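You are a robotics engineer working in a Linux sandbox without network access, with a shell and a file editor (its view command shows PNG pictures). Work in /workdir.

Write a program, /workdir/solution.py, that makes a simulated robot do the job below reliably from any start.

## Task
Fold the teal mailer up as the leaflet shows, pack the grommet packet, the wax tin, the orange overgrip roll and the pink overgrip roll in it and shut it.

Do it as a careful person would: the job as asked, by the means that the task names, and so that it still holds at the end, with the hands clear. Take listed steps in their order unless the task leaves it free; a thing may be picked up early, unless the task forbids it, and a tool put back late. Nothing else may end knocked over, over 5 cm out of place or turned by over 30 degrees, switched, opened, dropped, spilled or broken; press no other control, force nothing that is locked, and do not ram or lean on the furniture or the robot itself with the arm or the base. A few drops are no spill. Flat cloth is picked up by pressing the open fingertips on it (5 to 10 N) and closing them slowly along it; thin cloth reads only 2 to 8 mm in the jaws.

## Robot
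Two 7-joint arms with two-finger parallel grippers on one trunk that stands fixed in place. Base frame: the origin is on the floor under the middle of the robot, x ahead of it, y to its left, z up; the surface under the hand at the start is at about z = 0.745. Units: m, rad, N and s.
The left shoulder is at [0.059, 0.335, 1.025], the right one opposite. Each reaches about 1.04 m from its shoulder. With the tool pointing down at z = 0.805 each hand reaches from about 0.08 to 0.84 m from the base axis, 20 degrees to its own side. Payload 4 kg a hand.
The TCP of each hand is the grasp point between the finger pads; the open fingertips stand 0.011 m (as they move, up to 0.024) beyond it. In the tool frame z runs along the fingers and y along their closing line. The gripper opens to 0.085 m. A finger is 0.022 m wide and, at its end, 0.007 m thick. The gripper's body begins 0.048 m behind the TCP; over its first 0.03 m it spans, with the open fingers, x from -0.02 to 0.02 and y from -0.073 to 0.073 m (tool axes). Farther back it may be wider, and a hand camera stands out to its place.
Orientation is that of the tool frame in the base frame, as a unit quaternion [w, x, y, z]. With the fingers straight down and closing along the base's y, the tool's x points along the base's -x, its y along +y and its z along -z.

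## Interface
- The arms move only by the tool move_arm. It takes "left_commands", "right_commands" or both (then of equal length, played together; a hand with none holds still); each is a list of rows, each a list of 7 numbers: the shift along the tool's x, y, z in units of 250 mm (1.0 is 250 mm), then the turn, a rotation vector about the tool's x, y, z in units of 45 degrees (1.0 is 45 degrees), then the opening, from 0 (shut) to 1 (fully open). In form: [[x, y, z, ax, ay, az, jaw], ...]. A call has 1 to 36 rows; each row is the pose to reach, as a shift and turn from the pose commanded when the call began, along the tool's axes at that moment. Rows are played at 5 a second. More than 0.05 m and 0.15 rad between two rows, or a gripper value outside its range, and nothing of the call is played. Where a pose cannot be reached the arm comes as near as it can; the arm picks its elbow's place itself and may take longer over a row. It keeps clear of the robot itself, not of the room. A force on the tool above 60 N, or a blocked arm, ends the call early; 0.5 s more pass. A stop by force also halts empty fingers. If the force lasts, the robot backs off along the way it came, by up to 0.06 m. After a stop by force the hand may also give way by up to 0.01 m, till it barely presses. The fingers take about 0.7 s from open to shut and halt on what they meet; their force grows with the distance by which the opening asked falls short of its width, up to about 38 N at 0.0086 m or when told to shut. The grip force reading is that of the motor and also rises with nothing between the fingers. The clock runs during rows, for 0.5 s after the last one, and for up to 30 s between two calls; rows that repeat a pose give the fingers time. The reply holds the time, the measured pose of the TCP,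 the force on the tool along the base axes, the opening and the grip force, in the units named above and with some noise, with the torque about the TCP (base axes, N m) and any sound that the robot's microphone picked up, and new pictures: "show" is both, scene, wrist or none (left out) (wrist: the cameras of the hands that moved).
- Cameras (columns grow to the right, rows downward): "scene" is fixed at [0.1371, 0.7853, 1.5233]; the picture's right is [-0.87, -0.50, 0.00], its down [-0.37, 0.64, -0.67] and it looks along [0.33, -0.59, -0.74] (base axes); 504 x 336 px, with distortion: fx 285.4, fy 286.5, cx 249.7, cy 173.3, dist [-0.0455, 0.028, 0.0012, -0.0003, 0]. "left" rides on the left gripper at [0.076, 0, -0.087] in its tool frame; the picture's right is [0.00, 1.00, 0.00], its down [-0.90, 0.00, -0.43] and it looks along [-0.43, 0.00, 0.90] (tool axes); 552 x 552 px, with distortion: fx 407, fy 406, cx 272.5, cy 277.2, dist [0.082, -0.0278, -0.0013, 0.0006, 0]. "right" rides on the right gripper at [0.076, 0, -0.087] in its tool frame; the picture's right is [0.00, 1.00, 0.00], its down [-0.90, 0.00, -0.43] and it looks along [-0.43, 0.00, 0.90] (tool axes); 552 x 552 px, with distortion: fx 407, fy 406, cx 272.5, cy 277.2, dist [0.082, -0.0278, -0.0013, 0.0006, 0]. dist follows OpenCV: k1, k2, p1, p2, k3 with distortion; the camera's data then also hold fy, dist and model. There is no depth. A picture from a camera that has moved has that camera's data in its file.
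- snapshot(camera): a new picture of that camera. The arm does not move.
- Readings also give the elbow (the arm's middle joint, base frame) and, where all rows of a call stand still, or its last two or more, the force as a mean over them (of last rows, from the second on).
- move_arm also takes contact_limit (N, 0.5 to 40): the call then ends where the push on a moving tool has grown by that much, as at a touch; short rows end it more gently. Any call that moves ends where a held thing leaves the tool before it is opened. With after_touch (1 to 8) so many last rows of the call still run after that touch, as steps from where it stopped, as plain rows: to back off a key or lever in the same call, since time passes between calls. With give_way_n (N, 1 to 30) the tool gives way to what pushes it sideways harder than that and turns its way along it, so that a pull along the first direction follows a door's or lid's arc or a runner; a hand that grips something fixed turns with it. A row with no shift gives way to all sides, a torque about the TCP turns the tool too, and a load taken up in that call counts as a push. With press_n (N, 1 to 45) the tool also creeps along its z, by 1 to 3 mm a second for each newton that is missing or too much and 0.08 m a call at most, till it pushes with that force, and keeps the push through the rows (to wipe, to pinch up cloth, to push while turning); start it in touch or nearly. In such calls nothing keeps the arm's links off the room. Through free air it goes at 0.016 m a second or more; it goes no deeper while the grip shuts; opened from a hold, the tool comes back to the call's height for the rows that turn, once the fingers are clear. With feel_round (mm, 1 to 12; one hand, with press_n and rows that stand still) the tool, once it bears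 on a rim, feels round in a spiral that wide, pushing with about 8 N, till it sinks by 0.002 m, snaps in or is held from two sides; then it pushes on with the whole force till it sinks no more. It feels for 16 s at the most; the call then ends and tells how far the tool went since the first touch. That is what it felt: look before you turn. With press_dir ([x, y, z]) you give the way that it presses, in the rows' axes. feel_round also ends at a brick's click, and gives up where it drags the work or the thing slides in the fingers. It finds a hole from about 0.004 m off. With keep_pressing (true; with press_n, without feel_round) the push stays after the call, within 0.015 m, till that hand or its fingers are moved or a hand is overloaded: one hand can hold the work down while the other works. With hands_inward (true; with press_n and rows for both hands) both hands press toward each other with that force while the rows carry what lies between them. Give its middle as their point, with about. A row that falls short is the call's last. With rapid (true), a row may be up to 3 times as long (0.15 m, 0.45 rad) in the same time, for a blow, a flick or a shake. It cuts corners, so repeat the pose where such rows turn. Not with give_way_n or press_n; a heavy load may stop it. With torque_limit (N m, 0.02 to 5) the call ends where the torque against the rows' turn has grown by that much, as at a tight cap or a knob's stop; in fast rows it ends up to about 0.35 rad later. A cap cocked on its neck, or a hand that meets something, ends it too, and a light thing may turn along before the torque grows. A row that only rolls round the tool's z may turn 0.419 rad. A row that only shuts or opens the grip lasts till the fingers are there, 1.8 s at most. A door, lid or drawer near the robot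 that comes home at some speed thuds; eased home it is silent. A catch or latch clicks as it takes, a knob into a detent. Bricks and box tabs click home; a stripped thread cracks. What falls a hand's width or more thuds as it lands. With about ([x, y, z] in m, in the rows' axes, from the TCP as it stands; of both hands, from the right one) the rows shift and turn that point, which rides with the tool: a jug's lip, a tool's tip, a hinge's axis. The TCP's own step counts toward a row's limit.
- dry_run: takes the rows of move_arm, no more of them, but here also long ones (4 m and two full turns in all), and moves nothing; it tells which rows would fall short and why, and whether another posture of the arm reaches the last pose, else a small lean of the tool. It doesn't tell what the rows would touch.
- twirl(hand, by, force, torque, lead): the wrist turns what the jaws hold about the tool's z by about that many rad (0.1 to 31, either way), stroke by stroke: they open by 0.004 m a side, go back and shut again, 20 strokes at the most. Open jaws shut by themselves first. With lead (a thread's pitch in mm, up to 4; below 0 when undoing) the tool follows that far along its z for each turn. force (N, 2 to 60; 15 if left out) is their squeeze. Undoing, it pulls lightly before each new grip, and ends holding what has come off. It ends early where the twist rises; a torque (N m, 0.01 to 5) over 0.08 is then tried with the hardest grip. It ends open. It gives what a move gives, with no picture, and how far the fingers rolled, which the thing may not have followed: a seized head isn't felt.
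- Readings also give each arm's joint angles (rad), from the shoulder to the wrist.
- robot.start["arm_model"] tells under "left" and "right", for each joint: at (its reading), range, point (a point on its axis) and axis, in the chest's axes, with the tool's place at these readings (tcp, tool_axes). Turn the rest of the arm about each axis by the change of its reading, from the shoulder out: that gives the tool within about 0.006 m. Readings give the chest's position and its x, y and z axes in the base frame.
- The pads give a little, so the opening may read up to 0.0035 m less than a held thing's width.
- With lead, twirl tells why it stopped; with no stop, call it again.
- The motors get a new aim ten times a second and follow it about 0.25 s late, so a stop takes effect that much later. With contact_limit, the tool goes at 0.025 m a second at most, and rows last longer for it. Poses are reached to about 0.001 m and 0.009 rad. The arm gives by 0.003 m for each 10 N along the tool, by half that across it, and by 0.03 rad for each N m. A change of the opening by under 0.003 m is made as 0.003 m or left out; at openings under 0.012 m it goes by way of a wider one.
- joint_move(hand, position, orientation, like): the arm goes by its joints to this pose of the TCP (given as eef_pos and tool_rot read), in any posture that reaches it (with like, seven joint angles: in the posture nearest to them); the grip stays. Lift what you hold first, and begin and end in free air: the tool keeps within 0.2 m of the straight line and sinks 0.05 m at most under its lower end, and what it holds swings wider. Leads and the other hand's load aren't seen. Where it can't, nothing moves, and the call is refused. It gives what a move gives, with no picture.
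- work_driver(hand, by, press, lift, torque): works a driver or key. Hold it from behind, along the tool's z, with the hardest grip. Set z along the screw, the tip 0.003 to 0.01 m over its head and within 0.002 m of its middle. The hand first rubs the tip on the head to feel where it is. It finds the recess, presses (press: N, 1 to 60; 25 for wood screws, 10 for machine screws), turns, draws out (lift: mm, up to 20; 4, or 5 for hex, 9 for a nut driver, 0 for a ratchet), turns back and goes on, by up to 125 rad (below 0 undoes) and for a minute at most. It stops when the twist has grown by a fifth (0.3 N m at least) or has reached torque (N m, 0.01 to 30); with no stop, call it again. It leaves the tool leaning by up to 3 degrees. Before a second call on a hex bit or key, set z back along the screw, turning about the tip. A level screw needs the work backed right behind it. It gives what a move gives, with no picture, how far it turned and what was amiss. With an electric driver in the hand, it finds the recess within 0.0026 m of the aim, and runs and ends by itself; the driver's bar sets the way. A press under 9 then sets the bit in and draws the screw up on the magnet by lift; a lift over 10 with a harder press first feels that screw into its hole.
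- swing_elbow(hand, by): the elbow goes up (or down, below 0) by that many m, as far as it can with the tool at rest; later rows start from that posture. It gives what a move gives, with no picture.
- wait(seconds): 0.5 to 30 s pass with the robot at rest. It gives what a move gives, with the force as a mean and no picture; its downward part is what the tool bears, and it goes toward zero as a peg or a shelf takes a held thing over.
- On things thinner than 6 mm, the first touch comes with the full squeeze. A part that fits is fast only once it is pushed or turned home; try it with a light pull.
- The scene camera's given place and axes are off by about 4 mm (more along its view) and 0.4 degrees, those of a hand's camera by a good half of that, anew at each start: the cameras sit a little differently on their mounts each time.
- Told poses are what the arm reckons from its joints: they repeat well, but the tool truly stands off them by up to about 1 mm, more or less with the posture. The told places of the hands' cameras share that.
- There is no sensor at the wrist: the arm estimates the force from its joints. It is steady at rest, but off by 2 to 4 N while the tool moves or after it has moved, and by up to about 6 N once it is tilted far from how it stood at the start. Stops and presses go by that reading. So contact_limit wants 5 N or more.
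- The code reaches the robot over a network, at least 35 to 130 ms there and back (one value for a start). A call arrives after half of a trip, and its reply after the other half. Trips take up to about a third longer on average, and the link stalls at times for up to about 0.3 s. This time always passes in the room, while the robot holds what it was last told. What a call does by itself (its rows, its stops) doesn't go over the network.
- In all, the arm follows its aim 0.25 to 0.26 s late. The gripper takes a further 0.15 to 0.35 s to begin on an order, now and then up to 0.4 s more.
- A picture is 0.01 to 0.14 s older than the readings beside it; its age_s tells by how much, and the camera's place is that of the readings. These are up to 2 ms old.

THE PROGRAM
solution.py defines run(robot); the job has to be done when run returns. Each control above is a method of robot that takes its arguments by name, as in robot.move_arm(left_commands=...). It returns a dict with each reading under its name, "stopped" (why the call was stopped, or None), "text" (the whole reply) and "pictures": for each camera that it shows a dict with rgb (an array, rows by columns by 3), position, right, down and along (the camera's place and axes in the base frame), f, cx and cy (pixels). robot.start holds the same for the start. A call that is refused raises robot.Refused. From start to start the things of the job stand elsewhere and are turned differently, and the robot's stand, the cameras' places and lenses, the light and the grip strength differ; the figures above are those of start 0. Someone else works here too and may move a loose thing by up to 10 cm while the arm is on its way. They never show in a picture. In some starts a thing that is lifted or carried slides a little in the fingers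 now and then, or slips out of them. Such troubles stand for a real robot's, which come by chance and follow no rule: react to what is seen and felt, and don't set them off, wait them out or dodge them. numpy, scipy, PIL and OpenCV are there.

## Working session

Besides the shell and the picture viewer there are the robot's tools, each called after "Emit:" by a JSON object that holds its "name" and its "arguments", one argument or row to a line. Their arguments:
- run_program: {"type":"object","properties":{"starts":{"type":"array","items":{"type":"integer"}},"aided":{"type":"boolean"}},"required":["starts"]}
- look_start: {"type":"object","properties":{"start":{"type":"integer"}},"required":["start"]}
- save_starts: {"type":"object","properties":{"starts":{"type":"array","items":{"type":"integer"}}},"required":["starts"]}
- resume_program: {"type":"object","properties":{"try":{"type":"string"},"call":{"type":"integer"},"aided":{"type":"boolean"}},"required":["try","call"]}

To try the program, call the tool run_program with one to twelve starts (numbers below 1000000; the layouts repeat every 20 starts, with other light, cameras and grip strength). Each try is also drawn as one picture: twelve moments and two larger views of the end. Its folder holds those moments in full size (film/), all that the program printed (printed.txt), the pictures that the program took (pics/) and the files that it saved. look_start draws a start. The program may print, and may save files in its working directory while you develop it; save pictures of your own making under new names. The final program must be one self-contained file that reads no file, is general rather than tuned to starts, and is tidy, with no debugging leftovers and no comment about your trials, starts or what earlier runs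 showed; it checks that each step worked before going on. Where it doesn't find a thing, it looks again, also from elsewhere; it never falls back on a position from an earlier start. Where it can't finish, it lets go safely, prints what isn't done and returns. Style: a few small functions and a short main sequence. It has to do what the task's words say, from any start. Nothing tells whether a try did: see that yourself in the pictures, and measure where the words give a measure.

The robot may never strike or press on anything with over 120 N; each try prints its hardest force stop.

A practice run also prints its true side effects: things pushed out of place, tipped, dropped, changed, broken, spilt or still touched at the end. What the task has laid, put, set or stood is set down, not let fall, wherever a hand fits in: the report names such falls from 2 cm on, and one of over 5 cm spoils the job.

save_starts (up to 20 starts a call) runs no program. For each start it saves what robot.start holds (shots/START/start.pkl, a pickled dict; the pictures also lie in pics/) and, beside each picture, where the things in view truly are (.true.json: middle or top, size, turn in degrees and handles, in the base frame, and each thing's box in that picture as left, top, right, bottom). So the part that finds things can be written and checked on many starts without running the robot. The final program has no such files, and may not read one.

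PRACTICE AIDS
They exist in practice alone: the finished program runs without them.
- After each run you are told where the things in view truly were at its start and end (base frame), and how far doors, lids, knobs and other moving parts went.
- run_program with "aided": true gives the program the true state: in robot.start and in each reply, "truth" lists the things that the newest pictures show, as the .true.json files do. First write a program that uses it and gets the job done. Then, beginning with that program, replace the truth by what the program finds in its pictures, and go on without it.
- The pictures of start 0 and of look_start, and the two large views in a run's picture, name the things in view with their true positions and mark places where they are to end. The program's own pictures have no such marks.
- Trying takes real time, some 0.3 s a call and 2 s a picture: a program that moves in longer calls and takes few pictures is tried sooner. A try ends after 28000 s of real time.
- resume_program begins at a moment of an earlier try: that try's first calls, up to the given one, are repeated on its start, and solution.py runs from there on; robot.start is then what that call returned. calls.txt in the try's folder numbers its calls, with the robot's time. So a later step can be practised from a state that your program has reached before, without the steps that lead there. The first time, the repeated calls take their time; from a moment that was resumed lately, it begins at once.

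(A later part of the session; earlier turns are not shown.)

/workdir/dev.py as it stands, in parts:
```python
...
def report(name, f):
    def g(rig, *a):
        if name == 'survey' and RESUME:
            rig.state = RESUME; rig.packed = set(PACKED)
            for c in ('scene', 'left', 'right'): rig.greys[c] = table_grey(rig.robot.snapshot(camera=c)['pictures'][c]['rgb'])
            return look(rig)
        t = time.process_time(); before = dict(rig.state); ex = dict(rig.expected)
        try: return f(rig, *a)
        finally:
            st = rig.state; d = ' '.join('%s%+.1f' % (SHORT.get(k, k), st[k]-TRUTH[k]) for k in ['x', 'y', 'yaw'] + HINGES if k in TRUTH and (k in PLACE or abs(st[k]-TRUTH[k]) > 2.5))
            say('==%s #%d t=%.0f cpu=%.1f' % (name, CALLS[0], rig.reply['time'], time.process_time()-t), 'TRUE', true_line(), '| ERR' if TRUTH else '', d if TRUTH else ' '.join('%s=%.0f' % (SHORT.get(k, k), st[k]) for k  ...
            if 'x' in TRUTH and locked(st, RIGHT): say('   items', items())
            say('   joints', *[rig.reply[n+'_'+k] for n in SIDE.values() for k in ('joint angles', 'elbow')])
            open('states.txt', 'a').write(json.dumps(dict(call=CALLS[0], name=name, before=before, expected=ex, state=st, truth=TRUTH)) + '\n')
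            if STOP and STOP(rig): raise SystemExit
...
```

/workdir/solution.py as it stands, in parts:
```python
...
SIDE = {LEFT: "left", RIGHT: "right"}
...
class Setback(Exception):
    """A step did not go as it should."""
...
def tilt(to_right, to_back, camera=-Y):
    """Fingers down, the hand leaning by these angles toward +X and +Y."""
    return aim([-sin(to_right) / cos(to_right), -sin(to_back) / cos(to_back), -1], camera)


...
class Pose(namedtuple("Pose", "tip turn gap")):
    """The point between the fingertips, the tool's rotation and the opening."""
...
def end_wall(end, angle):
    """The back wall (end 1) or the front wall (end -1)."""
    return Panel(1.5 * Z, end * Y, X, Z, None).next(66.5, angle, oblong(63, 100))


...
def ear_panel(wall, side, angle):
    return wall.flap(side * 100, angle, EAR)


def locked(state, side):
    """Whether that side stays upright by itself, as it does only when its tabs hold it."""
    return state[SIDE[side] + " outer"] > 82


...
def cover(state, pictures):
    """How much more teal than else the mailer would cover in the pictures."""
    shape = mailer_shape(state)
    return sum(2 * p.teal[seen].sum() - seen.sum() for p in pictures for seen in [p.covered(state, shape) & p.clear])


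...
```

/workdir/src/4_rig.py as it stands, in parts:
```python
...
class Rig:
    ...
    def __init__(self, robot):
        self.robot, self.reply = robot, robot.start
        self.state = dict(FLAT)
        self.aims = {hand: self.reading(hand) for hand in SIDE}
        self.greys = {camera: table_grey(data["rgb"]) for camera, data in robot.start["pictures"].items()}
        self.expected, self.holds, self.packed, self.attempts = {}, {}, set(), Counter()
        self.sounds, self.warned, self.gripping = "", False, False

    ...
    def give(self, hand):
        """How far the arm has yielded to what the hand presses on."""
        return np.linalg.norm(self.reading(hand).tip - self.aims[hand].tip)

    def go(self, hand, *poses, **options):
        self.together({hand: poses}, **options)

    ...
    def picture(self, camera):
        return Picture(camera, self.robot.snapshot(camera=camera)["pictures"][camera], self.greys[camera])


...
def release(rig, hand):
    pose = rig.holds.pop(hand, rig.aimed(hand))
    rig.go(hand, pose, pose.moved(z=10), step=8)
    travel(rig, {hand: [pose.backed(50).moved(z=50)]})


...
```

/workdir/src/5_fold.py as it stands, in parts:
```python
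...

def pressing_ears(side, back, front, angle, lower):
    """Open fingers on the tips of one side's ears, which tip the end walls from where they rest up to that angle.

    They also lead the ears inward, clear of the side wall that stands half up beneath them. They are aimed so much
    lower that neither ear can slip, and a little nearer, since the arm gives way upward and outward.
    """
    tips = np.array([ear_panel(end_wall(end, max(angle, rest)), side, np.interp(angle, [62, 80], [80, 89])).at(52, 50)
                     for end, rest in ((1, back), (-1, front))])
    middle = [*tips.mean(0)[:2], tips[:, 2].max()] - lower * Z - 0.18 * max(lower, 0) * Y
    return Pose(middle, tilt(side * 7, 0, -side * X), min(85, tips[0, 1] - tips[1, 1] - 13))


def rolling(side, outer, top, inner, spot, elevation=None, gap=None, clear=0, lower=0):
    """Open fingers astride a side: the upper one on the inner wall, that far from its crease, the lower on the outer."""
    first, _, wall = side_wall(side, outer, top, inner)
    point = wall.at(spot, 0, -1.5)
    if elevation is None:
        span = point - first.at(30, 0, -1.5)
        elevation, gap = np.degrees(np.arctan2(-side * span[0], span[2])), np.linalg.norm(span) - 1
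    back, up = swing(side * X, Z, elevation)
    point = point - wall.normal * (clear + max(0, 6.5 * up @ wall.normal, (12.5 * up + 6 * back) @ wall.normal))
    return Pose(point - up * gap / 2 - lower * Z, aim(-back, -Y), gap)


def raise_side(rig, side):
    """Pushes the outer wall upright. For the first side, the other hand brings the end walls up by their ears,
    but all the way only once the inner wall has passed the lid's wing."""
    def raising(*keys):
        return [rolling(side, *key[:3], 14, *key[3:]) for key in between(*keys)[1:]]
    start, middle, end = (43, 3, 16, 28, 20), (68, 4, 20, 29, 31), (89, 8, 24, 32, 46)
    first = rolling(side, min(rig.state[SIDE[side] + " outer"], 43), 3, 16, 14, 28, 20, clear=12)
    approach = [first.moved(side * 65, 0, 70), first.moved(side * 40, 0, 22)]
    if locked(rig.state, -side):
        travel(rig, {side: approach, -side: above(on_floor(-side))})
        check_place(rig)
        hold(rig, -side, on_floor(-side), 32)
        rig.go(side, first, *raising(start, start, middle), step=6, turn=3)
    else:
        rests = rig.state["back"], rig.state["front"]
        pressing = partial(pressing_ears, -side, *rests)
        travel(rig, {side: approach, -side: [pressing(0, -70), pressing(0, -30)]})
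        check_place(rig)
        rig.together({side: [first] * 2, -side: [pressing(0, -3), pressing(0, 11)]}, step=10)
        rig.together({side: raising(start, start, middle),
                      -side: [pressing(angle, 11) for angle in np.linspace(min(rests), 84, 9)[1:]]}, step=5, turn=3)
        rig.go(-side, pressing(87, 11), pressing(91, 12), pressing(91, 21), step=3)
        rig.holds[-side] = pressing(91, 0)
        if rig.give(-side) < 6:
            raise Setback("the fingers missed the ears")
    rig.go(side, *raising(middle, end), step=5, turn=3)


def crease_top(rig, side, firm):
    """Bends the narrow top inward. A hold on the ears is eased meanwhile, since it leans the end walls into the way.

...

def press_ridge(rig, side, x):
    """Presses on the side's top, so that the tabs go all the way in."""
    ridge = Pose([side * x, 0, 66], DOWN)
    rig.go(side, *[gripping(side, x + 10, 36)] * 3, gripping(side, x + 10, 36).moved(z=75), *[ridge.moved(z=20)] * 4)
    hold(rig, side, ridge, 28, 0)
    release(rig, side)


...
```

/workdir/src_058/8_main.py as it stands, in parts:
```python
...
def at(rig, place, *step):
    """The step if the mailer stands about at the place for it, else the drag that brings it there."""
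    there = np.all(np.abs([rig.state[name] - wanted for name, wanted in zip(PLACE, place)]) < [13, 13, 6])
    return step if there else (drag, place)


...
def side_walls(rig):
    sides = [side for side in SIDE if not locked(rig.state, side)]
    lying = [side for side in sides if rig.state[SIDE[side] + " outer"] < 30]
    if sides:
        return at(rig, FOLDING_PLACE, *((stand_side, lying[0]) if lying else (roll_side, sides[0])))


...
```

View /workdir/v/a.png

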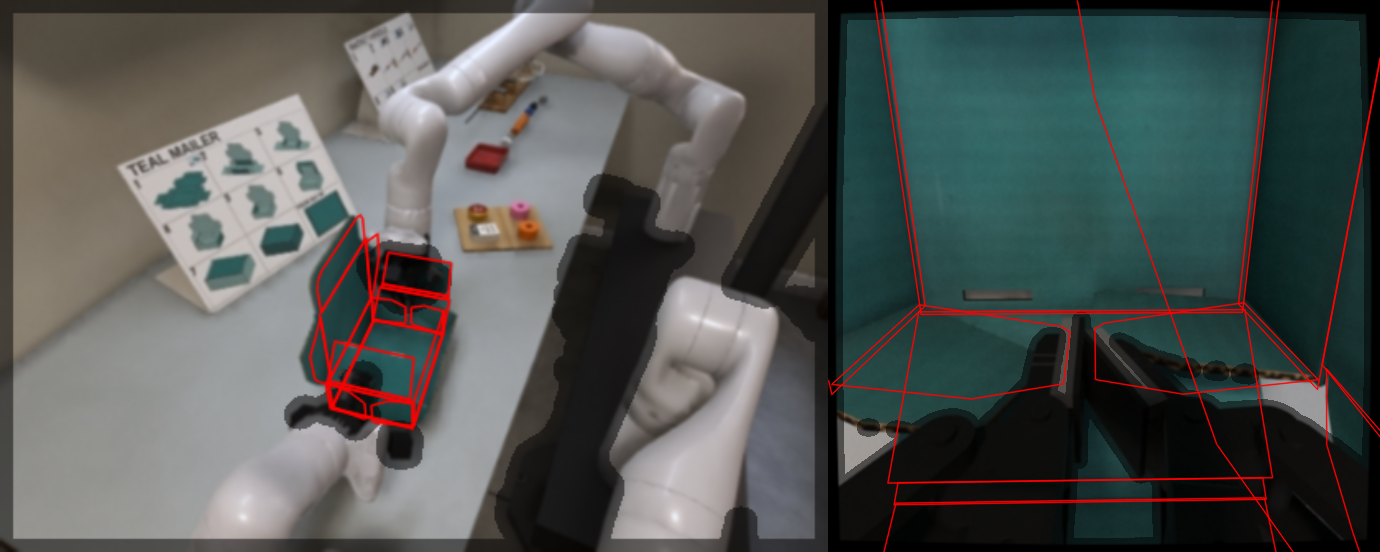

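```bash
cd /workdir && python3 - <<'EOF'
def sub(path, a, b):
    s=open(path).read(); assert s.count(a)==1, (path, a, s.count(a)); open(path,'w').write(s.replace(a,b))
s=open('src/5_fold.py').read()
a=s.index('def pressing_ears'); b=s.index('def rolling')
s=s[:a]+'''def pressing_ears(side, back, front, ears, angle, lower):
    """Open fingers on the tips of one side's ears, which tip the end walls from where they rest up to that angle.

    They also lead the ears inward, clear of the side wall that stands half up beneath them. They are aimed so much
    lower that neither ear can slip, and a little nearer, since the arm gives way upward and outward.
    """
    tips = np.array([ear_panel(end_wall(end, max(angle, rest)), side, np.interp(angle, [62, 80], [ears, 89])).at(52, 50)
                     for end, rest in ((1, back), (-1, front))])
    middle = [*tips.mean(0)[:2], tips[:, 2].max()] - lower * Z - 0.18 * max(lower, 0) * Y
    return Pose(middle, tilt(side * 7, 0, -side * X), min(85, tips[0, 1] - tips[1, 1] - 13))


def ends_upright(rig, hand):
    """Whether the pictures show each end wall upright rather than leaning out."""
    pictures, upright = [rig.picture("scene"), rig.picture(SIDE[hand])], rig.state | {"back": 90, "front": 90}
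    return all(cover(upright, pictures) > cover(upright | {end: 60}, pictures) for end in ("back", "front"))


'''+s[b:]
open('src/5_fold.py','w').write(s)
sub('src/5_fold.py','''partial(pressing_ears, -side, *rests)''','''partial(pressing_ears, -side, *rests, 80 - 5 * min(rig.attempts[side], 3))''')
sub('src/5_fold.py','''        if rig.give(-side) < 6:
            raise Setback("the fingers missed the ears")
    rig.go(side, *raising(middle, end), step=5, turn=3)
''','''    rig.go(side, *raising(middle, end), step=5, turn=3)
    rig.attempts[side] += 1
    if not locked(rig.state, -side) and (rig.give(-side) < 6 or not ends_upright(rig, -side)):
        raise Setback("the fingers missed an ear")
''')
sub('src/5_fold.py','''    press_ridge(rig, side, x)
    release(rig, -side)
''','''    press_ridge(rig, side, x)
    release(rig, -side)
    if rig.sounds.count("click") >= 2 or rig.attempts[side] > 1:
        rig.seated.add(side)
''')
sub('src/4_rig.py','''self.expected, self.holds, self.packed, self.attempts = {}, {}, set(), Counter()''','''self.expected, self.holds, self.seated, self.packed, self.attempts = {}, {}, set(), set(), Counter()''')
sub('src/8_main.py','''if not locked(rig.state, side)]''','''if not (locked(rig.state, side) and side in rig.seated)]''')
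sub('dev.py','rig.packed = set(PACKED)','rig.packed = set(PACKED); rig.seated = {s for s in SIDE if locked(RESUME, s)}')
EOF
sh mk.sh; python3 fake.py k sides 0 2>&1 | tail -8; sh mk.sh dev.py; echo "MAXSET=8; SHOW={'crease_top'}" >> solution.py
```

```text
    return all(cover(upright, pictures) > cover(upright | {end: 60}, pictures) for end in ("back", "front"))
               ~~~~~^^^^^^^^^^^^^^^^^^^
  File "/workdir/solution.py", line 316, in cover
    return sum(2 * p.teal[seen].sum() - seen.sum() for p in pictures for seen in [p.covered(state, shape) & p.clear])
  File "/workdir/solution.py", line 316, in <genexpr>
    return sum(2 * p.teal[seen].sum() - seen.sum() for p in pictures for seen in [p.covered(state, shape) & p.clear])
                                                                                  ^^^^^^^^^
AttributeError: 'NoneType' object has no attribute 'covered'
```

```bash
cd /workdir && grep -n "check_place" fake.py | head; sed -i 's/^\(.*\)check_place\s*=/\1ends_upright=lambda *a: True; \1check_place=/' fake.py; grep -n "check_place" fake.py | head -3
```

```text
60:S.fit=lambda st,*a:st; S.agreement=lambda *a:1; S.check_place=lambda rig:None; Rig.picture=lambda *a:None
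60:S.fit=lambda st,*a:st; S.agreement=lambda *a:1; S.ends_upright=lambda *a: True; S.fit=lambda st,*a:st; S.agreement=lambda *a:1; S.check_place=lambda rig:None; Rig.picture=lambda *a:None
```

Emit:
{"name": "run_program", "arguments": {
  "starts": [1,2,3,5,6,7,9,11],
  "aided": true
}}

```text
start 1: the program ran to its end; ended at 820 s after 463 calls; force stops 0; side effects: none; picture: runs/063_start1/film.png
truly, at the start (base frame, m): teal mailer middle [0.409, 0.299, 0.746], turned -81.0 degrees; grommet packet middle [0.509, -0.232, 0.765], turned 163.0 degrees; teal mailer inside top [0.413, 0.299, 0.748], turned -81.0 degrees; wax tin middle [0.431, -0.201, 0.764], turned 159.0 degrees; orange overgrip roll middle [0.545, -0.139, 0.767], turned 159.0 degrees; pink overgrip roll middle [0.467, -0.108, 0.767], turned 179.0 degrees; teal mailer right back ear middle [0.526, 0.186, 0.746], turned to 0.0 degrees (shut 90.0, open 0.0); teal mailer right outer wall middle [0.431, 0.165, 0.746], turned to 0.0 degrees (shut 90.0, open 0.0); teal mailer back wall middle [0.506, 0.315, 0.746], turned to -0.0 degrees (shut 90.0, open 0.0); teal mailer right wall top middle [0.437, 0.131, 0.746], turned to 0.0 degrees (shut 90.0, open 0.0); order board middle [0.487, -0.172, 0.749], turned 159.0 degrees; teal mailer right lid wing middle [0.621, 0.216, 0.746], turned to 0.0 degrees (shut 90.0, open 0.0); teal mailer right inner wall middle [0.442, 0.097, 0.746], turned to 0.0 degrees (shut 90.0, open 0.0); teal mailer lid middle [0.601, 0.33, 0.746], turned to 0.0 degrees (shut 90.0, open 0.0); teal mailer right front ear middle [0.335, 0.155, 0.746], turned to -0.0 degrees (shut 90.0, open 0.0); teal mailer front wall middle [0.313, 0.283, 0.746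], turned to 0.0 degrees (shut 90.0, open 0.0)
truly, at the end (base frame, m): teal mailer middle [0.552, 0.161, 0.746], turned -84.0 degrees; teal mailer right wall top middle [0.564, 0.062, 0.809], turned to 92.8 degrees (shut 90.0, open 0.0); teal mailer left wall top middle [0.541, 0.261, 0.809], turned to 91.4 degrees (shut 90.0, open 0.0); teal mailer right lid wing middle [0.56, 0.069, 0.789], turned to 88.9 degrees (shut 90.0, open 0.0); teal mailer left lid wing middle [0.54, 0.253, 0.789], turned to 87.9 degrees (shut 90.0, open 0.0); teal mailer lid middle [0.553, 0.161, 0.812], turned to 86.6 degrees (shut 90.0, open 0.0); teal mailer right outer wall middle [0.564, 0.058, 0.778], turned to 89.6 degrees (shut 90.0, open 0.0); teal mailer right inner wall middle [0.563, 0.066, 0.778], turned to 86.5 degrees (shut 90.0, open 0.0); teal mailer left front ear middle [0.505, 0.257, 0.776], turned to 89.6 degrees (shut 90.0, open 0.0); teal mailer left outer wall middle [0.541, 0.264, 0.778], turned to 89.6 degrees (shut 90.0, open 0.0); teal mailer left inner wall middle [0.541, 0.258, 0.778], turned to 88.9 degrees (shut 90.0, open 0.0); teal mailer tuck flap middle [0.466, 0.151, 0.798], turned to 38.4 degrees (shut 90.0, open 0.0); teal mailer front wall middle [0.487, 0.154, 0.778], turned to 90.8 degrees (shut 90.0, open 0.0); teal mailer back wall middle [0.618, 0.169, 0.778], turned to 91.2 degrees (shut 90.0, open 0.0); order board middle [0.487, -0.172, 0.749], turned 159.0 degrees; mailer leaflet middle [0.841, 0.312, 0.878], turned -86.0 degrees
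truly, parts that move: teal mailer right back ear turns from 90 (shut) to 0 (open) degrees: 0 at the start, -1.3 to 154.1 on the way, 89.6 at the end; teal mailer right outer wall turns from 90 (shut) to 0 (open) degrees: 0 at the start, 0 to 90.4 on the way, 89.6 at the end; teal mailer back wall turns from 90 (shut) to 0 (open) degrees: -0 at the start, -0 to 95.7 on the way, 91.2 at the end; teal mailer right wall top turns from 90 (shut) to 0 (open) degrees: 0 at the start, 0 to 99.1 on the way, 92.8 at the end; teal mailer right lid wing turns from 90 (shut) to 0 (open) degrees: 0 at the start, 0 to 89.9 on the way, 88.9 at the end; teal mailer right inner wall turns from 90 (shut) to 0 (open) degrees: 0 at the start, 0 to 104.9 on the way, 86.5 at the end; teal mailer lid turns from 90 (shut) to 0 (open) degrees: 0 at the start, -1.6 to 87.1 on the way, 86.6 at the end; teal mailer right front ear turns from 90 (shut) to 0 (open) degrees: -0 at the start, -0.9 to 153.5 on the way, 89.6 at the end
The mailer is folded, packed and shut.

start 2: the program ran to its end; ended at 835 s after 483 calls; force stops 0; side effects: none; picture: runs/063_start2/film.png
truly, at the start (base frame, m): teal mailer middle [0.363, 0.178, 0.746], turned -99.0 degrees; grommet packet middle [0.522, -0.2, 0.765], turned -177.0 degrees; teal mailer inside top [0.367, 0.177, 0.748], turned -99.0 degrees; wax tin middle [0.438, -0.198, 0.764], turned 179.0 degrees; orange overgrip roll middle [0.524, -0.1, 0.767], turned 179.0 degrees; pink overgrip roll middle [0.44, -0.098, 0.767], turned -161.0 degrees; teal mailer left back ear middle [0.478, 0.291, 0.746], turned to 0.0 degrees (shut 90.0, open 0.0); teal mailer back wall middle [0.46, 0.163, 0.746], turned to -0.0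 degrees (shut 90.0, open 0.0); teal mailer left lid wing middle [0.574, 0.262, 0.746], turned to 0.0 degrees (shut 90.0, open 0.0); teal mailer lid middle [0.556, 0.148, 0.746], turned to 0.0 degrees (shut 90.0, open 0.0); teal mailer left outer wall middle [0.384, 0.311, 0.746], turned to 0.0 degrees (shut 90.0, open 0.0); teal mailer left wall top middle [0.389, 0.345, 0.746], turned to 0.0 degrees (shut 90.0, open 0.0); order board middle [0.481, -0.151, 0.749], turned 179.0 degrees; teal mailer left inner wall middle [0.394, 0.379, 0.746], turned to 0.0 degrees (shut 90.0, open 0.0); teal mailer tuck flap middle [0.647, 0.134, 0.746], turned to -0.0 degrees (shut 90.0, open 0.0); teal mailer right lid wing middle [0.54, 0.034, 0.746], turned to 0.0 degrees (shut 90.0, open 0.0)
truly, at the end (base frame, m): teal mailer middle [0.549, 0.162, 0.746], turned -85.0 degrees; teal mailer right wall top middle [0.557, 0.062, 0.809], turned to 92.9 degrees (shut 90.0, open 0.0); teal mailer left wall top middle [0.541, 0.262, 0.809], turned to 90.8 degrees (shut 90.0, open 0.0); teal mailer right lid wing middle [0.554, 0.069, 0.789], turned to 88.9 degrees (shut 90.0, open 0.0); teal mailer left lid wing middle [0.539, 0.254, 0.789], turned to 87.9 degrees (shut 90.0, open 0.0); teal mailer lid middle [0.549, 0.162, 0.812], turned to 86.2 degrees (shut 90.0, open 0.0); teal mailer right outer wall middle [0.557, 0.059, 0.778], turned to 89.6 degrees (shut 90.0, open 0.0); teal mailer right inner wall middle [0.556, 0.066, 0.778], turned to 86.4 degrees (shut 90.0, open 0.0); teal mailer left front ear middle [0.504, 0.259, 0.777], turned to 89.6 degrees (shut 90.0, open 0.0); teal mailer left outer wall middle [0.54, 0.265, 0.778], turned to 89.6 degrees (shut 90.0, open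 0.0); teal mailer left inner wall middle [0.541, 0.258, 0.778], turned to 89.6 degrees (shut 90.0, open 0.0); teal mailer tuck flap middle [0.462, 0.155, 0.798], turned to 40.8 degrees (shut 90.0, open 0.0); teal mailer front wall middle [0.483, 0.156, 0.778], turned to 90.4 degrees (shut 90.0, open 0.0); teal mailer back wall middle [0.614, 0.167, 0.778], turned to 91.2 degrees (shut 90.0, open 0.0); order board middle [0.481, -0.151, 0.749], turned 179.0 degrees; mailer leaflet middle [0.81, 0.213, 0.878], turned -104.0 degrees
truly, parts that move: teal mailer left back ear turns from 90 (shut) to 0 (open) degrees: 0 at the start, -1.3 to 155.7 on the way, 89.5 at the end; teal mailer back wall turns from 90 (shut) to 0 (open) degrees: -0 at the start, -0.1 to 93.7 on the way, 91.2 at the end; teal mailer left lid wing turns from 90 (shut) to 0 (open) degrees: 0 at the start, -3.7 to 90.8 on the way, 87.9 at the end; teal mailer lid turns from 90 (shut) to 0 (open) degrees: 0 at the start, -2.5 to 87 on the way, 86.2 at the end; teal mailer left outer wall turns from 90 (shut) to 0 (open) degrees: 0 at the start, 0 to 93.8 on the way, 89.6 at the end; teal mailer left wall top turns from 90 (shut) to 0 (open) degrees: 0 at the start, 0 to 98.7 on the way, 90.8 at the end; teal mailer left inner wall turns from 90 (shut) to 0 (open) degrees: 0 at the start, 0 to 106.2 on the way, 89.6 at the end; teal mailer tuck flap turns from 90 (shut) to 0 (open) degrees: -0 at the start, -0 to 98.1 on the way, 40.8 at the end
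The mailer is folded, packed and shut.

start 3: the program ran to its end; ended at 518 s after 284 calls; force stops 0; side effects: ml box left side is still touched; ml box left inner is still touched; picture: runs/063_start3/film.png
truly, at the start (base frame, m): teal mailer middle [0.358, 0.216, 0.746], turned -75.0 degrees; grommet packet middle [0.345, -0.217, 0.765], turned 75.0 degrees; teal mailer inside top [0.362, 0.217, 0.748], turned -75.0 degrees; wax tin middle [0.373, -0.138, 0.764], turned 71.0 degrees; orange overgrip roll middle [0.439, -0.25, 0.767], turned 71.0 degrees; pink overgrip roll middle [0.467, -0.171, 0.767], turned 91.0 degrees; order board middle [0.404, -0.193, 0.749], turned 71.0 degrees; red scrap tray middle [0.491, -0.425, 0.759], turned -90.0 degrees; teal mailer right lid wing middle [0.577, 0.153, 0.746], turned to 0.0 degrees (shut 90.0, open 0.0); teal mailer right back ear middle [0.484, 0.115, 0.746], turned to 0.0 degrees (shut 90.0, open 0.0); teal mailer back wall middle [0.453, 0.241, 0.746], turned to -0.0 degrees (shut 90.0, open 0.0); teal mailer lid middle [0.546, 0.265, 0.746], turned to 0.0 degrees (shut 90.0, open 0.0); teal mailer right outer wall middle [0.392, 0.085, 0.746], turned to 0.0 degrees (shut 90.0, open 0.0); teal mailer tuck flap middle [0.636, 0.288, 0.746], turned to -0.0 degrees (shut 90.0, open 0.0); teal mailer right wall top middle [0.401, 0.052, 0.746], turned to 0.0 degrees (shut 90.0, open 0.0); teal mailer left lid wing middle [0.519, 0.377, 0.746], turned to 0.0 degrees (shut 90.0, open 0.0)
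truly, at the end (base frame, m): teal mailer middle [0.662, 0.301, 1.058], turned -87.0 degrees; grommet packet middle [0.345, -0.217, 0.765], turned 75.0 degrees; teal mailer inside top [0.666, 0.301, 1.059], turned -87.0 degrees; wax tin middle [0.373, -0.138, 0.764], turned 71.0 degrees; orange overgrip roll middle [0.439, -0.25, 0.767], turned 71.0 degrees; pink overgrip roll middle [0.467, -0.171, 0.767], turned 91.0 degrees; teal mailer left wall top middle [0.66, 0.419, 1.069], turned to 59.4 degrees (shut 90.0, open 0.0); teal mailer left inner wall middle [0.659, 0.403, 1.044], turned to 120.1 degrees (shut 90.0, open 0.0); teal mailer left outer wall middle [0.659, 0.406, 1.038], turned to 90.4 degrees (shut 90.0, open 0.0); teal mailer left front ear middle [0.621, 0.403, 1.041], turned to 90.0 degrees (shut 90.0, open 0.0); teal mailer left lid wing middle [0.729, 0.465, 1.116], turned to -3.6 degrees (shut 90.0, open 0.0); teal mailer right front ear middle [0.628, 0.215, 1.14], turned to 65.5 degrees (shut 90.0, open 0.0); teal mailer back wall middle [0.729, 0.317, 1.083], turned to 90.6 degrees (shut 90.0, open 0.0); teal mailer front wall middle [0.596, 0.313, 1.089], turned to 87.3 degrees (shut 90.0, open 0.0); teal mailer right outer wall middle [0.668, 0.18, 1.118], turned to -5.2 degrees (shut 90.0, open 0.0); teal mailer lid middle [0.732, 0.362, 1.168], turned to -0.7 degrees (shut 90.0, open 0.0)
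truly, parts that move: teal mailer right lid wing turns from 90 (shut) to 0 (open) degrees: 0 at the start, -0.3 to 0.3 on the way, -0.3 at the end; teal mailer right back ear turns from 90 (shut) to 0 (open) degrees: 0 at the start, -1.2 to 154.3 on the way, 81.1 at the end; teal mailer back wall turns from 90 (shut) to 0 (open) degrees: -0 at the start, -0.1 to 94.4 on the way, 90.6 at the end; teal mailer lid turns from 90 (shut) to 0 (open) degrees: 0 at the start, -1.5 to 6.6 on the way, -0.7 at the end; teal mailer right outer wall turns from 90 (shut) to 0 (open) degrees: 0 at the start, -20.7 to 89.6 on the way, -5.2 at the end; teal mailer tuck flap turns from 90 (shut) to 0 (open) degrees: -0 at the start, -0 to 0.2 on the way, 0.1 at the end; teal mailer right wall top turns from 90 (shut) to 0 (open) degrees: 0 at the start, 0 to 15.7 on the way, 4.4 at the end; teal mailer left lid wing turns from 90 (shut) to 0 (open) degrees: 0 at the start, -3.7 to 78.9 on the way, -3.6 at the end
Setback in 'roll_side': the holding hand met nothing.
Not done: side walls, packing, shutting (a pose was out of reach).

start 5: the program ran to its end; ended at 476 s after 265 calls; force stops 1, the hardest at 60 N; side effects: ml box left side is still touched; ml box left inner is still touched; ml box right front ear is still touched; picture: runs/063_start5/film.png
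truly, at the start (base frame, m): teal mailer middle [0.362, 0.158, 0.746], turned -78.0 degrees; grommet packet middle [0.454, -0.179, 0.765], turned -18.0 degrees; teal mailer inside top [0.366, 0.159, 0.748], turned -78.0 degrees; wax tin middle [0.531, -0.21, 0.764], turned -22.0 degrees; orange overgrip roll middle [0.416, -0.271, 0.767], turned -22.0 degrees; pink overgrip roll middle [0.494, -0.303, 0.767], turned -2.0 degrees; teal mailer right lid wing middle [0.578, 0.086, 0.746], turned to 0.0 degrees (shut 90.0, open 0.0); teal mailer right back ear middle [0.483, 0.051, 0.746], turned to 0.0 degrees (shut 90.0, open 0.0); teal mailer lid middle [0.552, 0.199, 0.746], turned to 0.0 degrees (shut 90.0, open 0.0); teal mailer back wall middle [0.458, 0.179, 0.746], turned to -0.0 degrees (shut 90.0, open 0.0); teal mailer tuck flap middle [0.643, 0.218, 0.746], turned to -0.0 degrees (shut 90.0, open 0.0); teal mailer right outer wall middle [0.39, 0.026, 0.746], turned to 0.0 degrees (shut 90.0, open 0.0); teal mailer right wall top middle [0.397, -0.008, 0.746], turned to 0.0 degrees (shut 90.0, open 0.0); teal mailer left lid wing middle [0.529, 0.312, 0.746], turned to 0.0 degrees (shut 90.0, open 0.0); teal mailer right inner wall middle [0.404, -0.041, 0.746], turned to 0.0 degrees (shut 90.0, open 0.0); order board middle [0.474, -0.239, 0.749], turned -22.0 degrees
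truly, at the end (base frame, m): teal mailer middle [0.621, 0.319, 1.064], turned -91.0 degrees; grommet packet middle [0.454, -0.179, 0.765], turned -18.0 degrees; teal mailer inside top [0.626, 0.319, 1.065], turned -91.0 degrees; wax tin middle [0.531, -0.21, 0.764], turned -22.0 degrees; orange overgrip roll middle [0.416, -0.271, 0.767], turned -22.0 degrees; pink overgrip roll middle [0.494, -0.303, 0.767], turned -2.0 degrees; teal mailer left wall top middle [0.629, 0.437, 1.074], turned to 65.6 degrees (shut 90.0, open 0.0); teal mailer left inner wall middle [0.626, 0.421, 1.049], turned to 114.3 degrees (shut 90.0, open 0.0); teal mailer left outer wall middle [0.626, 0.425, 1.044], turned to 90.1 degrees (shut 90.0, open 0.0); teal mailer left front ear middle [0.586, 0.425, 1.049], turned to 89.7 degrees (shut 90.0, open 0.0); teal mailer right front ear middle [0.523, 0.255, 1.137], turned to -104.0 degrees (shut 90.0, open 0.0); teal mailer back wall middle [0.694, 0.329, 1.087], turned to 83.4 degrees (shut 90.0, open 0.0); teal mailer front wall middle [0.554, 0.337, 1.096], turned to 83.4 degrees (shut 90.0, open 0.0); teal mailer right outer wall middle [0.618, 0.196, 1.118], turned to -18.1 degrees (shut 90.0, open 0.0); teal mailer right wall top middle [0.616, 0.162, 1.124], turned to 4.3 degrees (shut 90.0, open 0.0); teal mailer right inner wall middle [0.615, 0.132, 1.141], turned to 16.6 degrees (shut 90.0, open 0.0)
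truly, parts that move: teal mailer right lid wing turns from 90 (shut) to 0 (open) degrees: 0 at the start, -0.4 to 0.3 on the way, -0.4 at the end; teal mailer right back ear turns from 90 (shut) to 0 (open) degrees: 0 at the start, -1.2 to 155.6 on the way, 81.2 at the end; teal mailer lid turns from 90 (shut) to 0 (open) degrees: 0 at the start, -0.6 to 7 on the way, -0.6 at the end; teal mailer back wall turns from 90 (shut) to 0 (open) degrees: -0 at the start, -0.1 to 93.3 on the way, 83.4 at the end; teal mailer tuck flap turns from 90 (shut) to 0 (open) degrees: -0 at the start, -0 to 0.2 on the way, 0.1 at the end; teal mailer right outer wall turns from 90 (shut) to 0 (open) degrees: 0 at the start, -52.7 to 90 on the way, -18.1 at the end; teal mailer right wall top turns from 90 (shut) to 0 (open) degrees: 0 at the start, 0 to 16.8 on the way, 4.3 at the end; teal mailer left lid wing turns from 90 (shut) to 0 (open) degrees: 0 at the start, -3 to 78.5 on the way, -2.9 at the end
Setback in 'fold_front': stopped in row 5 (left hand): the force on the tool passed its limit at 60 N (the readings are from after the stop); the commanded pose is now the measured one.
Setback in 'roll_side': the holding hand met nothing.
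Not done: side walls, packing, shutting (a pose was out of reach).

start 6: the program ran to its end; ended at 886 s after 497 calls; force stops 0; side effects: none; picture: runs/063_start6/film.png
truly, at the start (base frame, m): teal mailer middle [0.414, 0.23, 0.746], turned -68.0 degrees; grommet packet middle [0.429, -0.111, 0.765], turned -58.0 degrees; teal mailer inside top [0.418, 0.231, 0.748], turned -68.0 degrees; wax tin middle [0.469, -0.185, 0.764], turned -62.0 degrees; orange overgrip roll middle [0.341, -0.158, 0.767], turned -62.0 degrees; pink overgrip roll middle [0.381, -0.232, 0.767], turned -42.0 degrees; teal mailer back wall middle [0.505, 0.266, 0.746], turned to -0.0 degrees (shut 90.0, open 0.0); teal mailer right back ear middle [0.552, 0.145, 0.746], turned to 0.0 degrees (shut 90.0, open 0.0); teal mailer right outer wall middle [0.464, 0.104, 0.746], turned to 0.0 degrees (shut 90.0, open 0.0); teal mailer lid middle [0.594, 0.302, 0.746], turned to 0.0 degrees (shut 90.0, open 0.0); teal mailer right lid wing middle [0.639, 0.195, 0.746], turned to 0.0 degrees (shut 90.0, open 0.0); teal mailer right wall top middle [0.477, 0.072, 0.746], turned to 0.0 degrees (shut 90.0, open 0.0); teal mailer right inner wall middle [0.489, 0.04, 0.746], turned to 0.0 degrees (shut 90.0, open 0.0); teal mailer front wall middle [0.323, 0.194, 0.746], turned to 0.0 degrees (shut 90.0, open 0.0); teal mailer left back ear middle [0.456, 0.386, 0.746], turned to 0.0 degrees (shut 90.0, open 0.0); teal mailer right front ear middle [0.372, 0.073, 0.746], turned to -0.0 degrees (shut 90.0, open 0.0)
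truly, at the end (base frame, m): teal mailer middle [0.549, 0.163, 0.746], turned -86.0 degrees; teal mailer right wall top middle [0.556, 0.063, 0.809], turned to 91.9 degrees (shut 90.0, open 0.0); teal mailer left wall top middle [0.541, 0.263, 0.81], turned to 89.2 degrees (shut 90.0, open 0.0); teal mailer right front ear middle [0.519, 0.061, 0.777], turned to 89.6 degrees (shut 90.0, open 0.0); teal mailer right lid wing middle [0.555, 0.071, 0.784], turned to 89.0 degrees (shut 90.0, open 0.0); teal mailer left lid wing middle [0.542, 0.256, 0.784], turned to 87.9 degrees (shut 90.0, open 0.0); teal mailer left front ear middle [0.505, 0.261, 0.777], turned to 89.6 degrees (shut 90.0, open 0.0); teal mailer right outer wall middle [0.556, 0.06, 0.778], turned to 89.6 degrees (shut 90.0, open 0.0); teal mailer lid middle [0.55, 0.163, 0.807], turned to 91.5 degrees (shut 90.0, open 0.0); teal mailer right inner wall middle [0.555, 0.067, 0.778], turned to 87.4 degrees (shut 90.0, open 0.0); teal mailer left outer wall middle [0.541, 0.267, 0.778], turned to 89.6 degrees (shut 90.0, open 0.0); teal mailer left inner wall middle [0.542, 0.26, 0.779], turned to 91.2 degrees (shut 90.0, open 0.0); teal mailer front wall middle [0.482, 0.159, 0.778], turned to 89.5 degrees (shut 90.0, open 0.0); teal mailer tuck flap middle [0.485, 0.159, 0.777], turned to 88.0 degrees (shut 90.0, open 0.0); teal mailer back wall middle [0.615, 0.168, 0.778], turned to 90.5 degrees (shut 90.0, open 0.0); mailer leaflet middle [0.868, 0.114, 0.878], turned -101.0 degrees
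truly, parts that move: teal mailer back wall turns from 90 (shut) to 0 (open) degrees: -0 at the start, -0.1 to 93.5 on the way, 90.5 at the end; teal mailer right back ear turns from 90 (shut) to 0 (open) degrees: 0 at the start, -1.2 to 154.9 on the way, 89.6 at the end; teal mailer right outer wall turns from 90 (shut) to 0 (open) degrees: 0 at the start, 0 to 90.4 on the way, 89.6 at the end; teal mailer lid turns from 90 (shut) to 0 (open) degrees: 0 at the start, -1.5 to 91.5 on the way, 91.5 at the end; teal mailer right lid wing turns from 90 (shut) to 0 (open) degrees: 0 at the start, -1 to 90 on the way, 89 at the end; teal mailer right wall top turns from 90 (shut) to 0 (open) degrees: 0 at the start, 0 to 99.1 on the way, 91.9 at the end; teal mailer right inner wall turns from 90 (shut) to 0 (open) degrees: 0 at the start, 0 to 105.9 on the way, 87.4 at the end; teal mailer front wall turns from 90 (shut) to 0 (open) degrees: 0 at the start, 0 to 91.1 on the way, 89.5 at the end
Setback in 'pack': the fingers missed the orange overgrip roll.
Setback in 'pack': stopped in row 14 (right hand): the held thing left the tool; the commanded pose is now the measured one.
Setback in 'pack': stopped in row 18 (right hand): the held thing left the tool; the commanded pose is now the measured one.
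The mailer is folded, packed and shut.

start 7: the program ran to its end; ended at 907 s after 508 calls; force stops 0; side effects: none; picture: runs/063_start7/film.png
truly, at the start (base frame, m): teal mailer middle [0.459, 0.258, 0.746], turned -84.0 degrees; grommet packet middle [0.373, -0.117, 0.765], turned 87.0 degrees; teal mailer inside top [0.463, 0.258, 0.748], turned -84.0 degrees; wax tin middle [0.384, -0.034, 0.764], turned 83.0 degrees; orange overgrip roll middle [0.472, -0.13, 0.767], turned 83.0 degrees; pink overgrip roll middle [0.483, -0.046, 0.767], turned 103.0 degrees; teal mailer left outer wall middle [0.446, 0.392, 0.746], turned to 0.0 degrees (shut 90.0, open 0.0); teal mailer left back ear middle [0.543, 0.396, 0.746], turned to 0.0 degrees (shut 90.0, open 0.0); teal mailer left wall top middle [0.443, 0.427, 0.746], turned to 0.0 degrees (shut 90.0, open 0.0); teal mailer back wall middle [0.557, 0.267, 0.746], turned to -0.0 degrees (shut 90.0, open 0.0); teal mailer left inner wall middle [0.439, 0.461, 0.746], turned to 0.0 degrees (shut 90.0, open 0.0); teal mailer left front ear middle [0.35, 0.377, 0.746], turned to -0.0 degrees (shut 90.0, open 0.0); teal mailer left lid wing middle [0.643, 0.392, 0.746], turned to 0.0 degrees (shut 90.0, open 0.0); teal mailer front wall middle [0.362, 0.248, 0.746], turned to 0.0 degrees (shut 90.0, open 0.0); teal mailer lid middle [0.653, 0.277, 0.746], turned to 0.0 degrees (shut 90.0, open 0.0); order board middle [0.426, -0.082, 0.749], turned 83.0 degrees
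truly, at the end (base frame, m): teal mailer middle [0.455, 0.307, 0.746], turned -80.0 degrees; grommet packet middle [0.373, -0.117, 0.765], turned 87.0 degrees; teal mailer inside top [0.459, 0.308, 0.748], turned -80.0 degrees; wax tin middle [0.384, -0.034, 0.764], turned 83.0 degrees; orange overgrip roll middle [0.472, -0.13, 0.767], turned 83.0 degrees; pink overgrip roll middle [0.483, -0.048, 0.767], turned 104.0 degrees; teal mailer tuck flap middle [0.518, 0.318, 0.967], turned to 0.1 degrees (shut 90.0, open 0.0); teal mailer right lid wing middle [0.539, 0.204, 0.876], turned to -0.8 degrees (shut 90.0, open 0.0); teal mailer left lid wing middle [0.5, 0.432, 0.876], turned to 0.0 degrees (shut 90.0, open 0.0); teal mailer right inner wall middle [0.475, 0.192, 0.814], turned to 70.7 degrees (shut 90.0, open 0.0); teal mailer lid middle [0.519, 0.318, 0.874], turned to 0.1 degrees (shut 90.0, open 0.0); teal mailer left wall top middle [0.438, 0.406, 0.81], turned to 89.0 degrees (shut 90.0, open 0.0); teal mailer right wall top middle [0.48, 0.165, 0.798], turned to 34.9 degrees (shut 90.0, open 0.0); teal mailer right front ear middle [0.437, 0.201, 0.776], turned to 87.7 degrees (shut 90.0, open 0.0); teal mailer left front ear middle [0.403, 0.399, 0.776], turned to 89.6 degrees (shut 90.0, open 0.0); teal mailer left outer wall middle [0.438, 0.409, 0.778], turned to 89.6 degrees (shut 90.0, open 0.0)
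truly, parts that move: teal mailer left outer wall turns from 90 (shut) to 0 (open) degrees: 0 at the start, 0 to 92.2 on the way, 89.6 at the end; teal mailer left back ear turns from 90 (shut) to 0 (open) degrees: 0 at the start, -1.4 to 154.1 on the way, 89.6 at the end; teal mailer left wall top turns from 90 (shut) to 0 (open) degrees: 0 at the start, 0 to 92.7 on the way, 89 at the end; teal mailer back wall turns from 90 (shut) to 0 (open) degrees: -0 at the start, -0.1 to 96.7 on the way, 90.7 at the end; teal mailer left inner wall turns from 90 (shut) to 0 (open) degrees: 0 at the start, 0 to 117.2 on the way, 90.4 at the end; teal mailer left front ear turns from 90 (shut) to 0 (open) degrees: -0 at the start, -1 to 157.1 on the way, 89.6 at the end; teal mailer left lid wing turns from 90 (shut) to 0 (open) degrees: 0 at the start, -0.1 to 79.6 on the way, 0 at the end; teal mailer front wall turns from 90 (shut) to 0 (open) degrees: 0 at the start, 0 to 91.2 on the way, 90.7 at the end
Setback in 'stand_side': the mailer seems to have been moved.
Not done: side walls, packing, shutting (the step 'roll_side' does not work).

start 9: the program ran to its end; ended at 788 s after 454 calls; force stops 0; side effects: none; picture: runs/063_start9/film.png
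truly, at the start (base frame, m): teal mailer middle [0.361, 0.22, 0.746], turned -90.0 degrees; grommet packet middle [0.416, -0.265, 0.765], turned -158.0 degrees; teal mailer inside top [0.365, 0.22, 0.748], turned -90.0 degrees; wax tin middle [0.337, -0.292, 0.764], turned -162.0 degrees; orange overgrip roll middle [0.385, -0.17, 0.767], turned -162.0 degrees; pink overgrip roll middle [0.305, -0.197, 0.767], turned -142.0 degrees; red scrap tray middle [0.491, -0.475, 0.759], turned -90.0 degrees; teal mailer back wall middle [0.459, 0.22, 0.746], turned to -0.0 degrees (shut 90.0, open 0.0); teal mailer lid middle [0.555, 0.22, 0.746], turned to 0.0 degrees (shut 90.0, open 0.0); teal mailer right lid wing middle [0.557, 0.104, 0.746], turned to 0.0 degrees (shut 90.0, open 0.0); order board middle [0.361, -0.233, 0.749], turned -162.0 degrees; teal mailer right back ear middle [0.458, 0.09, 0.746], turned to 0.0 degrees (shut 90.0, open 0.0); teal mailer left lid wing middle [0.557, 0.336, 0.746], turned to 0.0 degrees (shut 90.0, open 0.0); teal mailer tuck flap middle [0.648, 0.22, 0.746], turned to -0.0 degrees (shut 90.0, open 0.0); teal mailer left back ear middle [0.458, 0.35, 0.746], turned to 0.0 degrees (shut 90.0, open 0.0); teal mailer right outer wall middle [0.361, 0.085, 0.746], turned to 0.0 degrees (shut 90.0, open 0.0)
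truly, at the end (base frame, m): teal mailer middle [0.564, 0.155, 0.746], turned -79.0 degrees; teal mailer left wall top middle [0.544, 0.253, 0.81], turned to 89.5 degrees (shut 90.0, open 0.0); teal mailer right wall top middle [0.583, 0.056, 0.809], turned to 91.7 degrees (shut 90.0, open 0.0); teal mailer tuck flap middle [0.479, 0.138, 0.796], turned to 40.8 degrees (shut 90.0, open 0.0); teal mailer lid middle [0.564, 0.155, 0.811], turned to 87.0 degrees (shut 90.0, open 0.0); teal mailer left lid wing middle [0.544, 0.245, 0.788], turned to 88.6 degrees (shut 90.0, open 0.0); teal mailer right lid wing middle [0.579, 0.064, 0.788], turned to 88.9 degrees (shut 90.0, open 0.0); teal mailer right front ear middle [0.548, 0.05, 0.776], turned to 89.6 degrees (shut 90.0, open 0.0); teal mailer left outer wall middle [0.544, 0.256, 0.778], turned to 89.6 degrees (shut 90.0, open 0.0); teal mailer left inner wall middle [0.545, 0.249, 0.779], turned to 90.2 degrees (shut 90.0, open 0.0); teal mailer right outer wall middle [0.584, 0.053, 0.778], turned to 89.6 degrees (shut 90.0, open 0.0); teal mailer right inner wall middle [0.582, 0.06, 0.778], turned to 87.7 degrees (shut 90.0, open 0.0); teal mailer front wall middle [0.499, 0.142, 0.778], turned to 91.1 degrees (shut 90.0, open 0.0); teal mailer back wall middle [0.628, 0.167, 0.778], turned to 91.2 degrees (shut 90.0, open 0.0); mailer leaflet middle [0.807, 0.249, 0.878], turned -100.0 degrees; order board middle [0.362, -0.233, 0.749], turned -162.0 degrees
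truly, parts that move: teal mailer back wall turns from 90 (shut) to 0 (open) degrees: -0 at the start, -0.1 to 95 on the way, 91.2 at the end; teal mailer lid turns from 90 (shut) to 0 (open) degrees: 0 at the start, -2.5 to 89.7 on the way, 87 at the end; teal mailer right lid wing turns from 90 (shut) to 0 (open) degrees: 0 at the start, 0 to 90 on the way, 88.9 at the end; teal mailer right back ear turns from 90 (shut) to 0 (open) degrees: 0 at the start, -1.3 to 154.1 on the way, 89.6 at the end; teal mailer left lid wing turns from 90 (shut) to 0 (open) degrees: 0 at the start, -4.4 to 91 on the way, 88.6 at the end; teal mailer tuck flap turns from 90 (shut) to 0 (open) degrees: -0 at the start, -0 to 96.3 on the way, 40.8 at the end; teal mailer left back ear turns from 90 (shut) to 0 (open) degrees: 0 at the start, -1.3 to 154.6 on the way, 89.5 at the end; teal mailer right outer wall turns from 90 (shut) to 0 (open) degrees: 0 at the start, 0 to 91.1 on the way, 89.6 at the end
Setback in 'drag': the fingers missed the card.
The mailer is folded, packed and shut.

start 11: the program ran to its end; ended at 835 s after 463 calls; force stops 0; side effects: none; picture: runs/063_start11/film.png
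truly, at the start (base frame, m): teal mailer middle [0.457, 0.202, 0.746], turned -92.0 degrees; grommet packet middle [0.446, -0.135, 0.765], turned 1.0 degrees; teal mailer inside top [0.461, 0.201, 0.748], turned -92.0 degrees; wax tin middle [0.529, -0.139, 0.764], turned -3.0 degrees; orange overgrip roll middle [0.441, -0.235, 0.767], turned -3.0 degrees; pink overgrip roll middle [0.525, -0.239, 0.767], turned 17.0 degrees; order board middle [0.485, -0.185, 0.749], turned -3.0 degrees; teal mailer back wall middle [0.555, 0.197, 0.746], turned to -0.0 degrees (shut 90.0, open 0.0); teal mailer left outer wall middle [0.462, 0.336, 0.746], turned to 0.0 degrees (shut 90.0, open 0.0); teal mailer left back ear middle [0.559, 0.327, 0.746], turned to 0.0 degrees (shut 90.0, open 0.0); teal mailer front wall middle [0.359, 0.206, 0.746], turned to 0.0 degrees (shut 90.0, open 0.0); teal mailer left wall top middle [0.464, 0.371, 0.746], turned to 0.0 degrees (shut 90.0, open 0.0); teal mailer lid middle [0.651, 0.193, 0.746], turned to 0.0 degrees (shut 90.0, open 0.0); teal mailer left front ear middle [0.365, 0.335, 0.746], turned to -0.0 degrees (shut 90.0, open 0.0); teal mailer right outer wall middle [0.451, 0.067, 0.746], turned to 0.0 degrees (shut 90.0, open 0.0); teal mailer right back ear middle [0.548, 0.068, 0.746], turned to 0.0 degrees (shut 90.0, open 0.0)
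truly, at the end (base frame, m): teal mailer middle [0.549, 0.162, 0.746], turned -86.0 degrees; teal mailer right wall top middle [0.557, 0.062, 0.809], turned to 91.8 degrees (shut 90.0, open 0.0); teal mailer left wall top middle [0.542, 0.262, 0.809], turned to 90.5 degrees (shut 90.0, open 0.0); teal mailer right lid wing middle [0.554, 0.069, 0.789], turned to 88.9 degrees (shut 90.0, open 0.0); teal mailer left lid wing middle [0.54, 0.254, 0.789], turned to 87.9 degrees (shut 90.0, open 0.0); teal mailer lid middle [0.55, 0.162, 0.812], turned to 86.3 degrees (shut 90.0, open 0.0); teal mailer right outer wall middle [0.557, 0.058, 0.778], turned to 89.6 degrees (shut 90.0, open 0.0); teal mailer left front ear middle [0.506, 0.259, 0.776], turned to 89.6 degrees (shut 90.0, open 0.0); teal mailer right inner wall middle [0.557, 0.065, 0.778], turned to 87.6 degrees (shut 90.0, open 0.0); teal mailer left outer wall middle [0.542, 0.265, 0.778], turned to 89.6 degrees (shut 90.0, open 0.0); teal mailer left inner wall middle [0.542, 0.258, 0.778], turned to 90.0 degrees (shut 90.0, open 0.0); teal mailer tuck flap middle [0.463, 0.155, 0.798], turned to 40.4 degrees (shut 90.0, open 0.0); teal mailer front wall middle [0.483, 0.157, 0.778], turned to 90.6 degrees (shut 90.0, open 0.0); teal mailer back wall middle [0.615, 0.166, 0.778], turned to 91.2 degrees (shut 90.0, open 0.0); order board middle [0.485, -0.185, 0.749], turned -3.0 degrees
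truly, parts that move: teal mailer back wall turns from 90 (shut) to 0 (open) degrees: -0 at the start, -0.1 to 95.4 on the way, 91.2 at the end; teal mailer left outer wall turns from 90 (shut) to 0 (open) degrees: 0 at the start, 0 to 92.6 on the way, 89.6 at the end; teal mailer left back ear turns from 90 (shut) to 0 (open) degrees: 0 at the start, -1.3 to 154.8 on the way, 89.6 at the end; teal mailer front wall turns from 90 (shut) to 0 (open) degrees: 0 at the start, 0 to 91.2 on the way, 90.6 at the end; teal mailer left wall top turns from 90 (shut) to 0 (open) degrees: 0 at the start, 0 to 99.1 on the way, 90.5 at the end; teal mailer lid turns from 90 (shut) to 0 (open) degrees: 0 at the start, -2.3 to 87 on the way, 86.3 at the end; teal mailer left front ear turns from 90 (shut) to 0 (open) degrees: -0 at the start, -1 to 156.8 on the way, 89.6 at the end; teal mailer right outer wall turns from 90 (shut) to 0 (open) degrees: 0 at the start, 0 to 90.8 on the way, 89.6 at the end
The mailer is folded, packed and shut.
```

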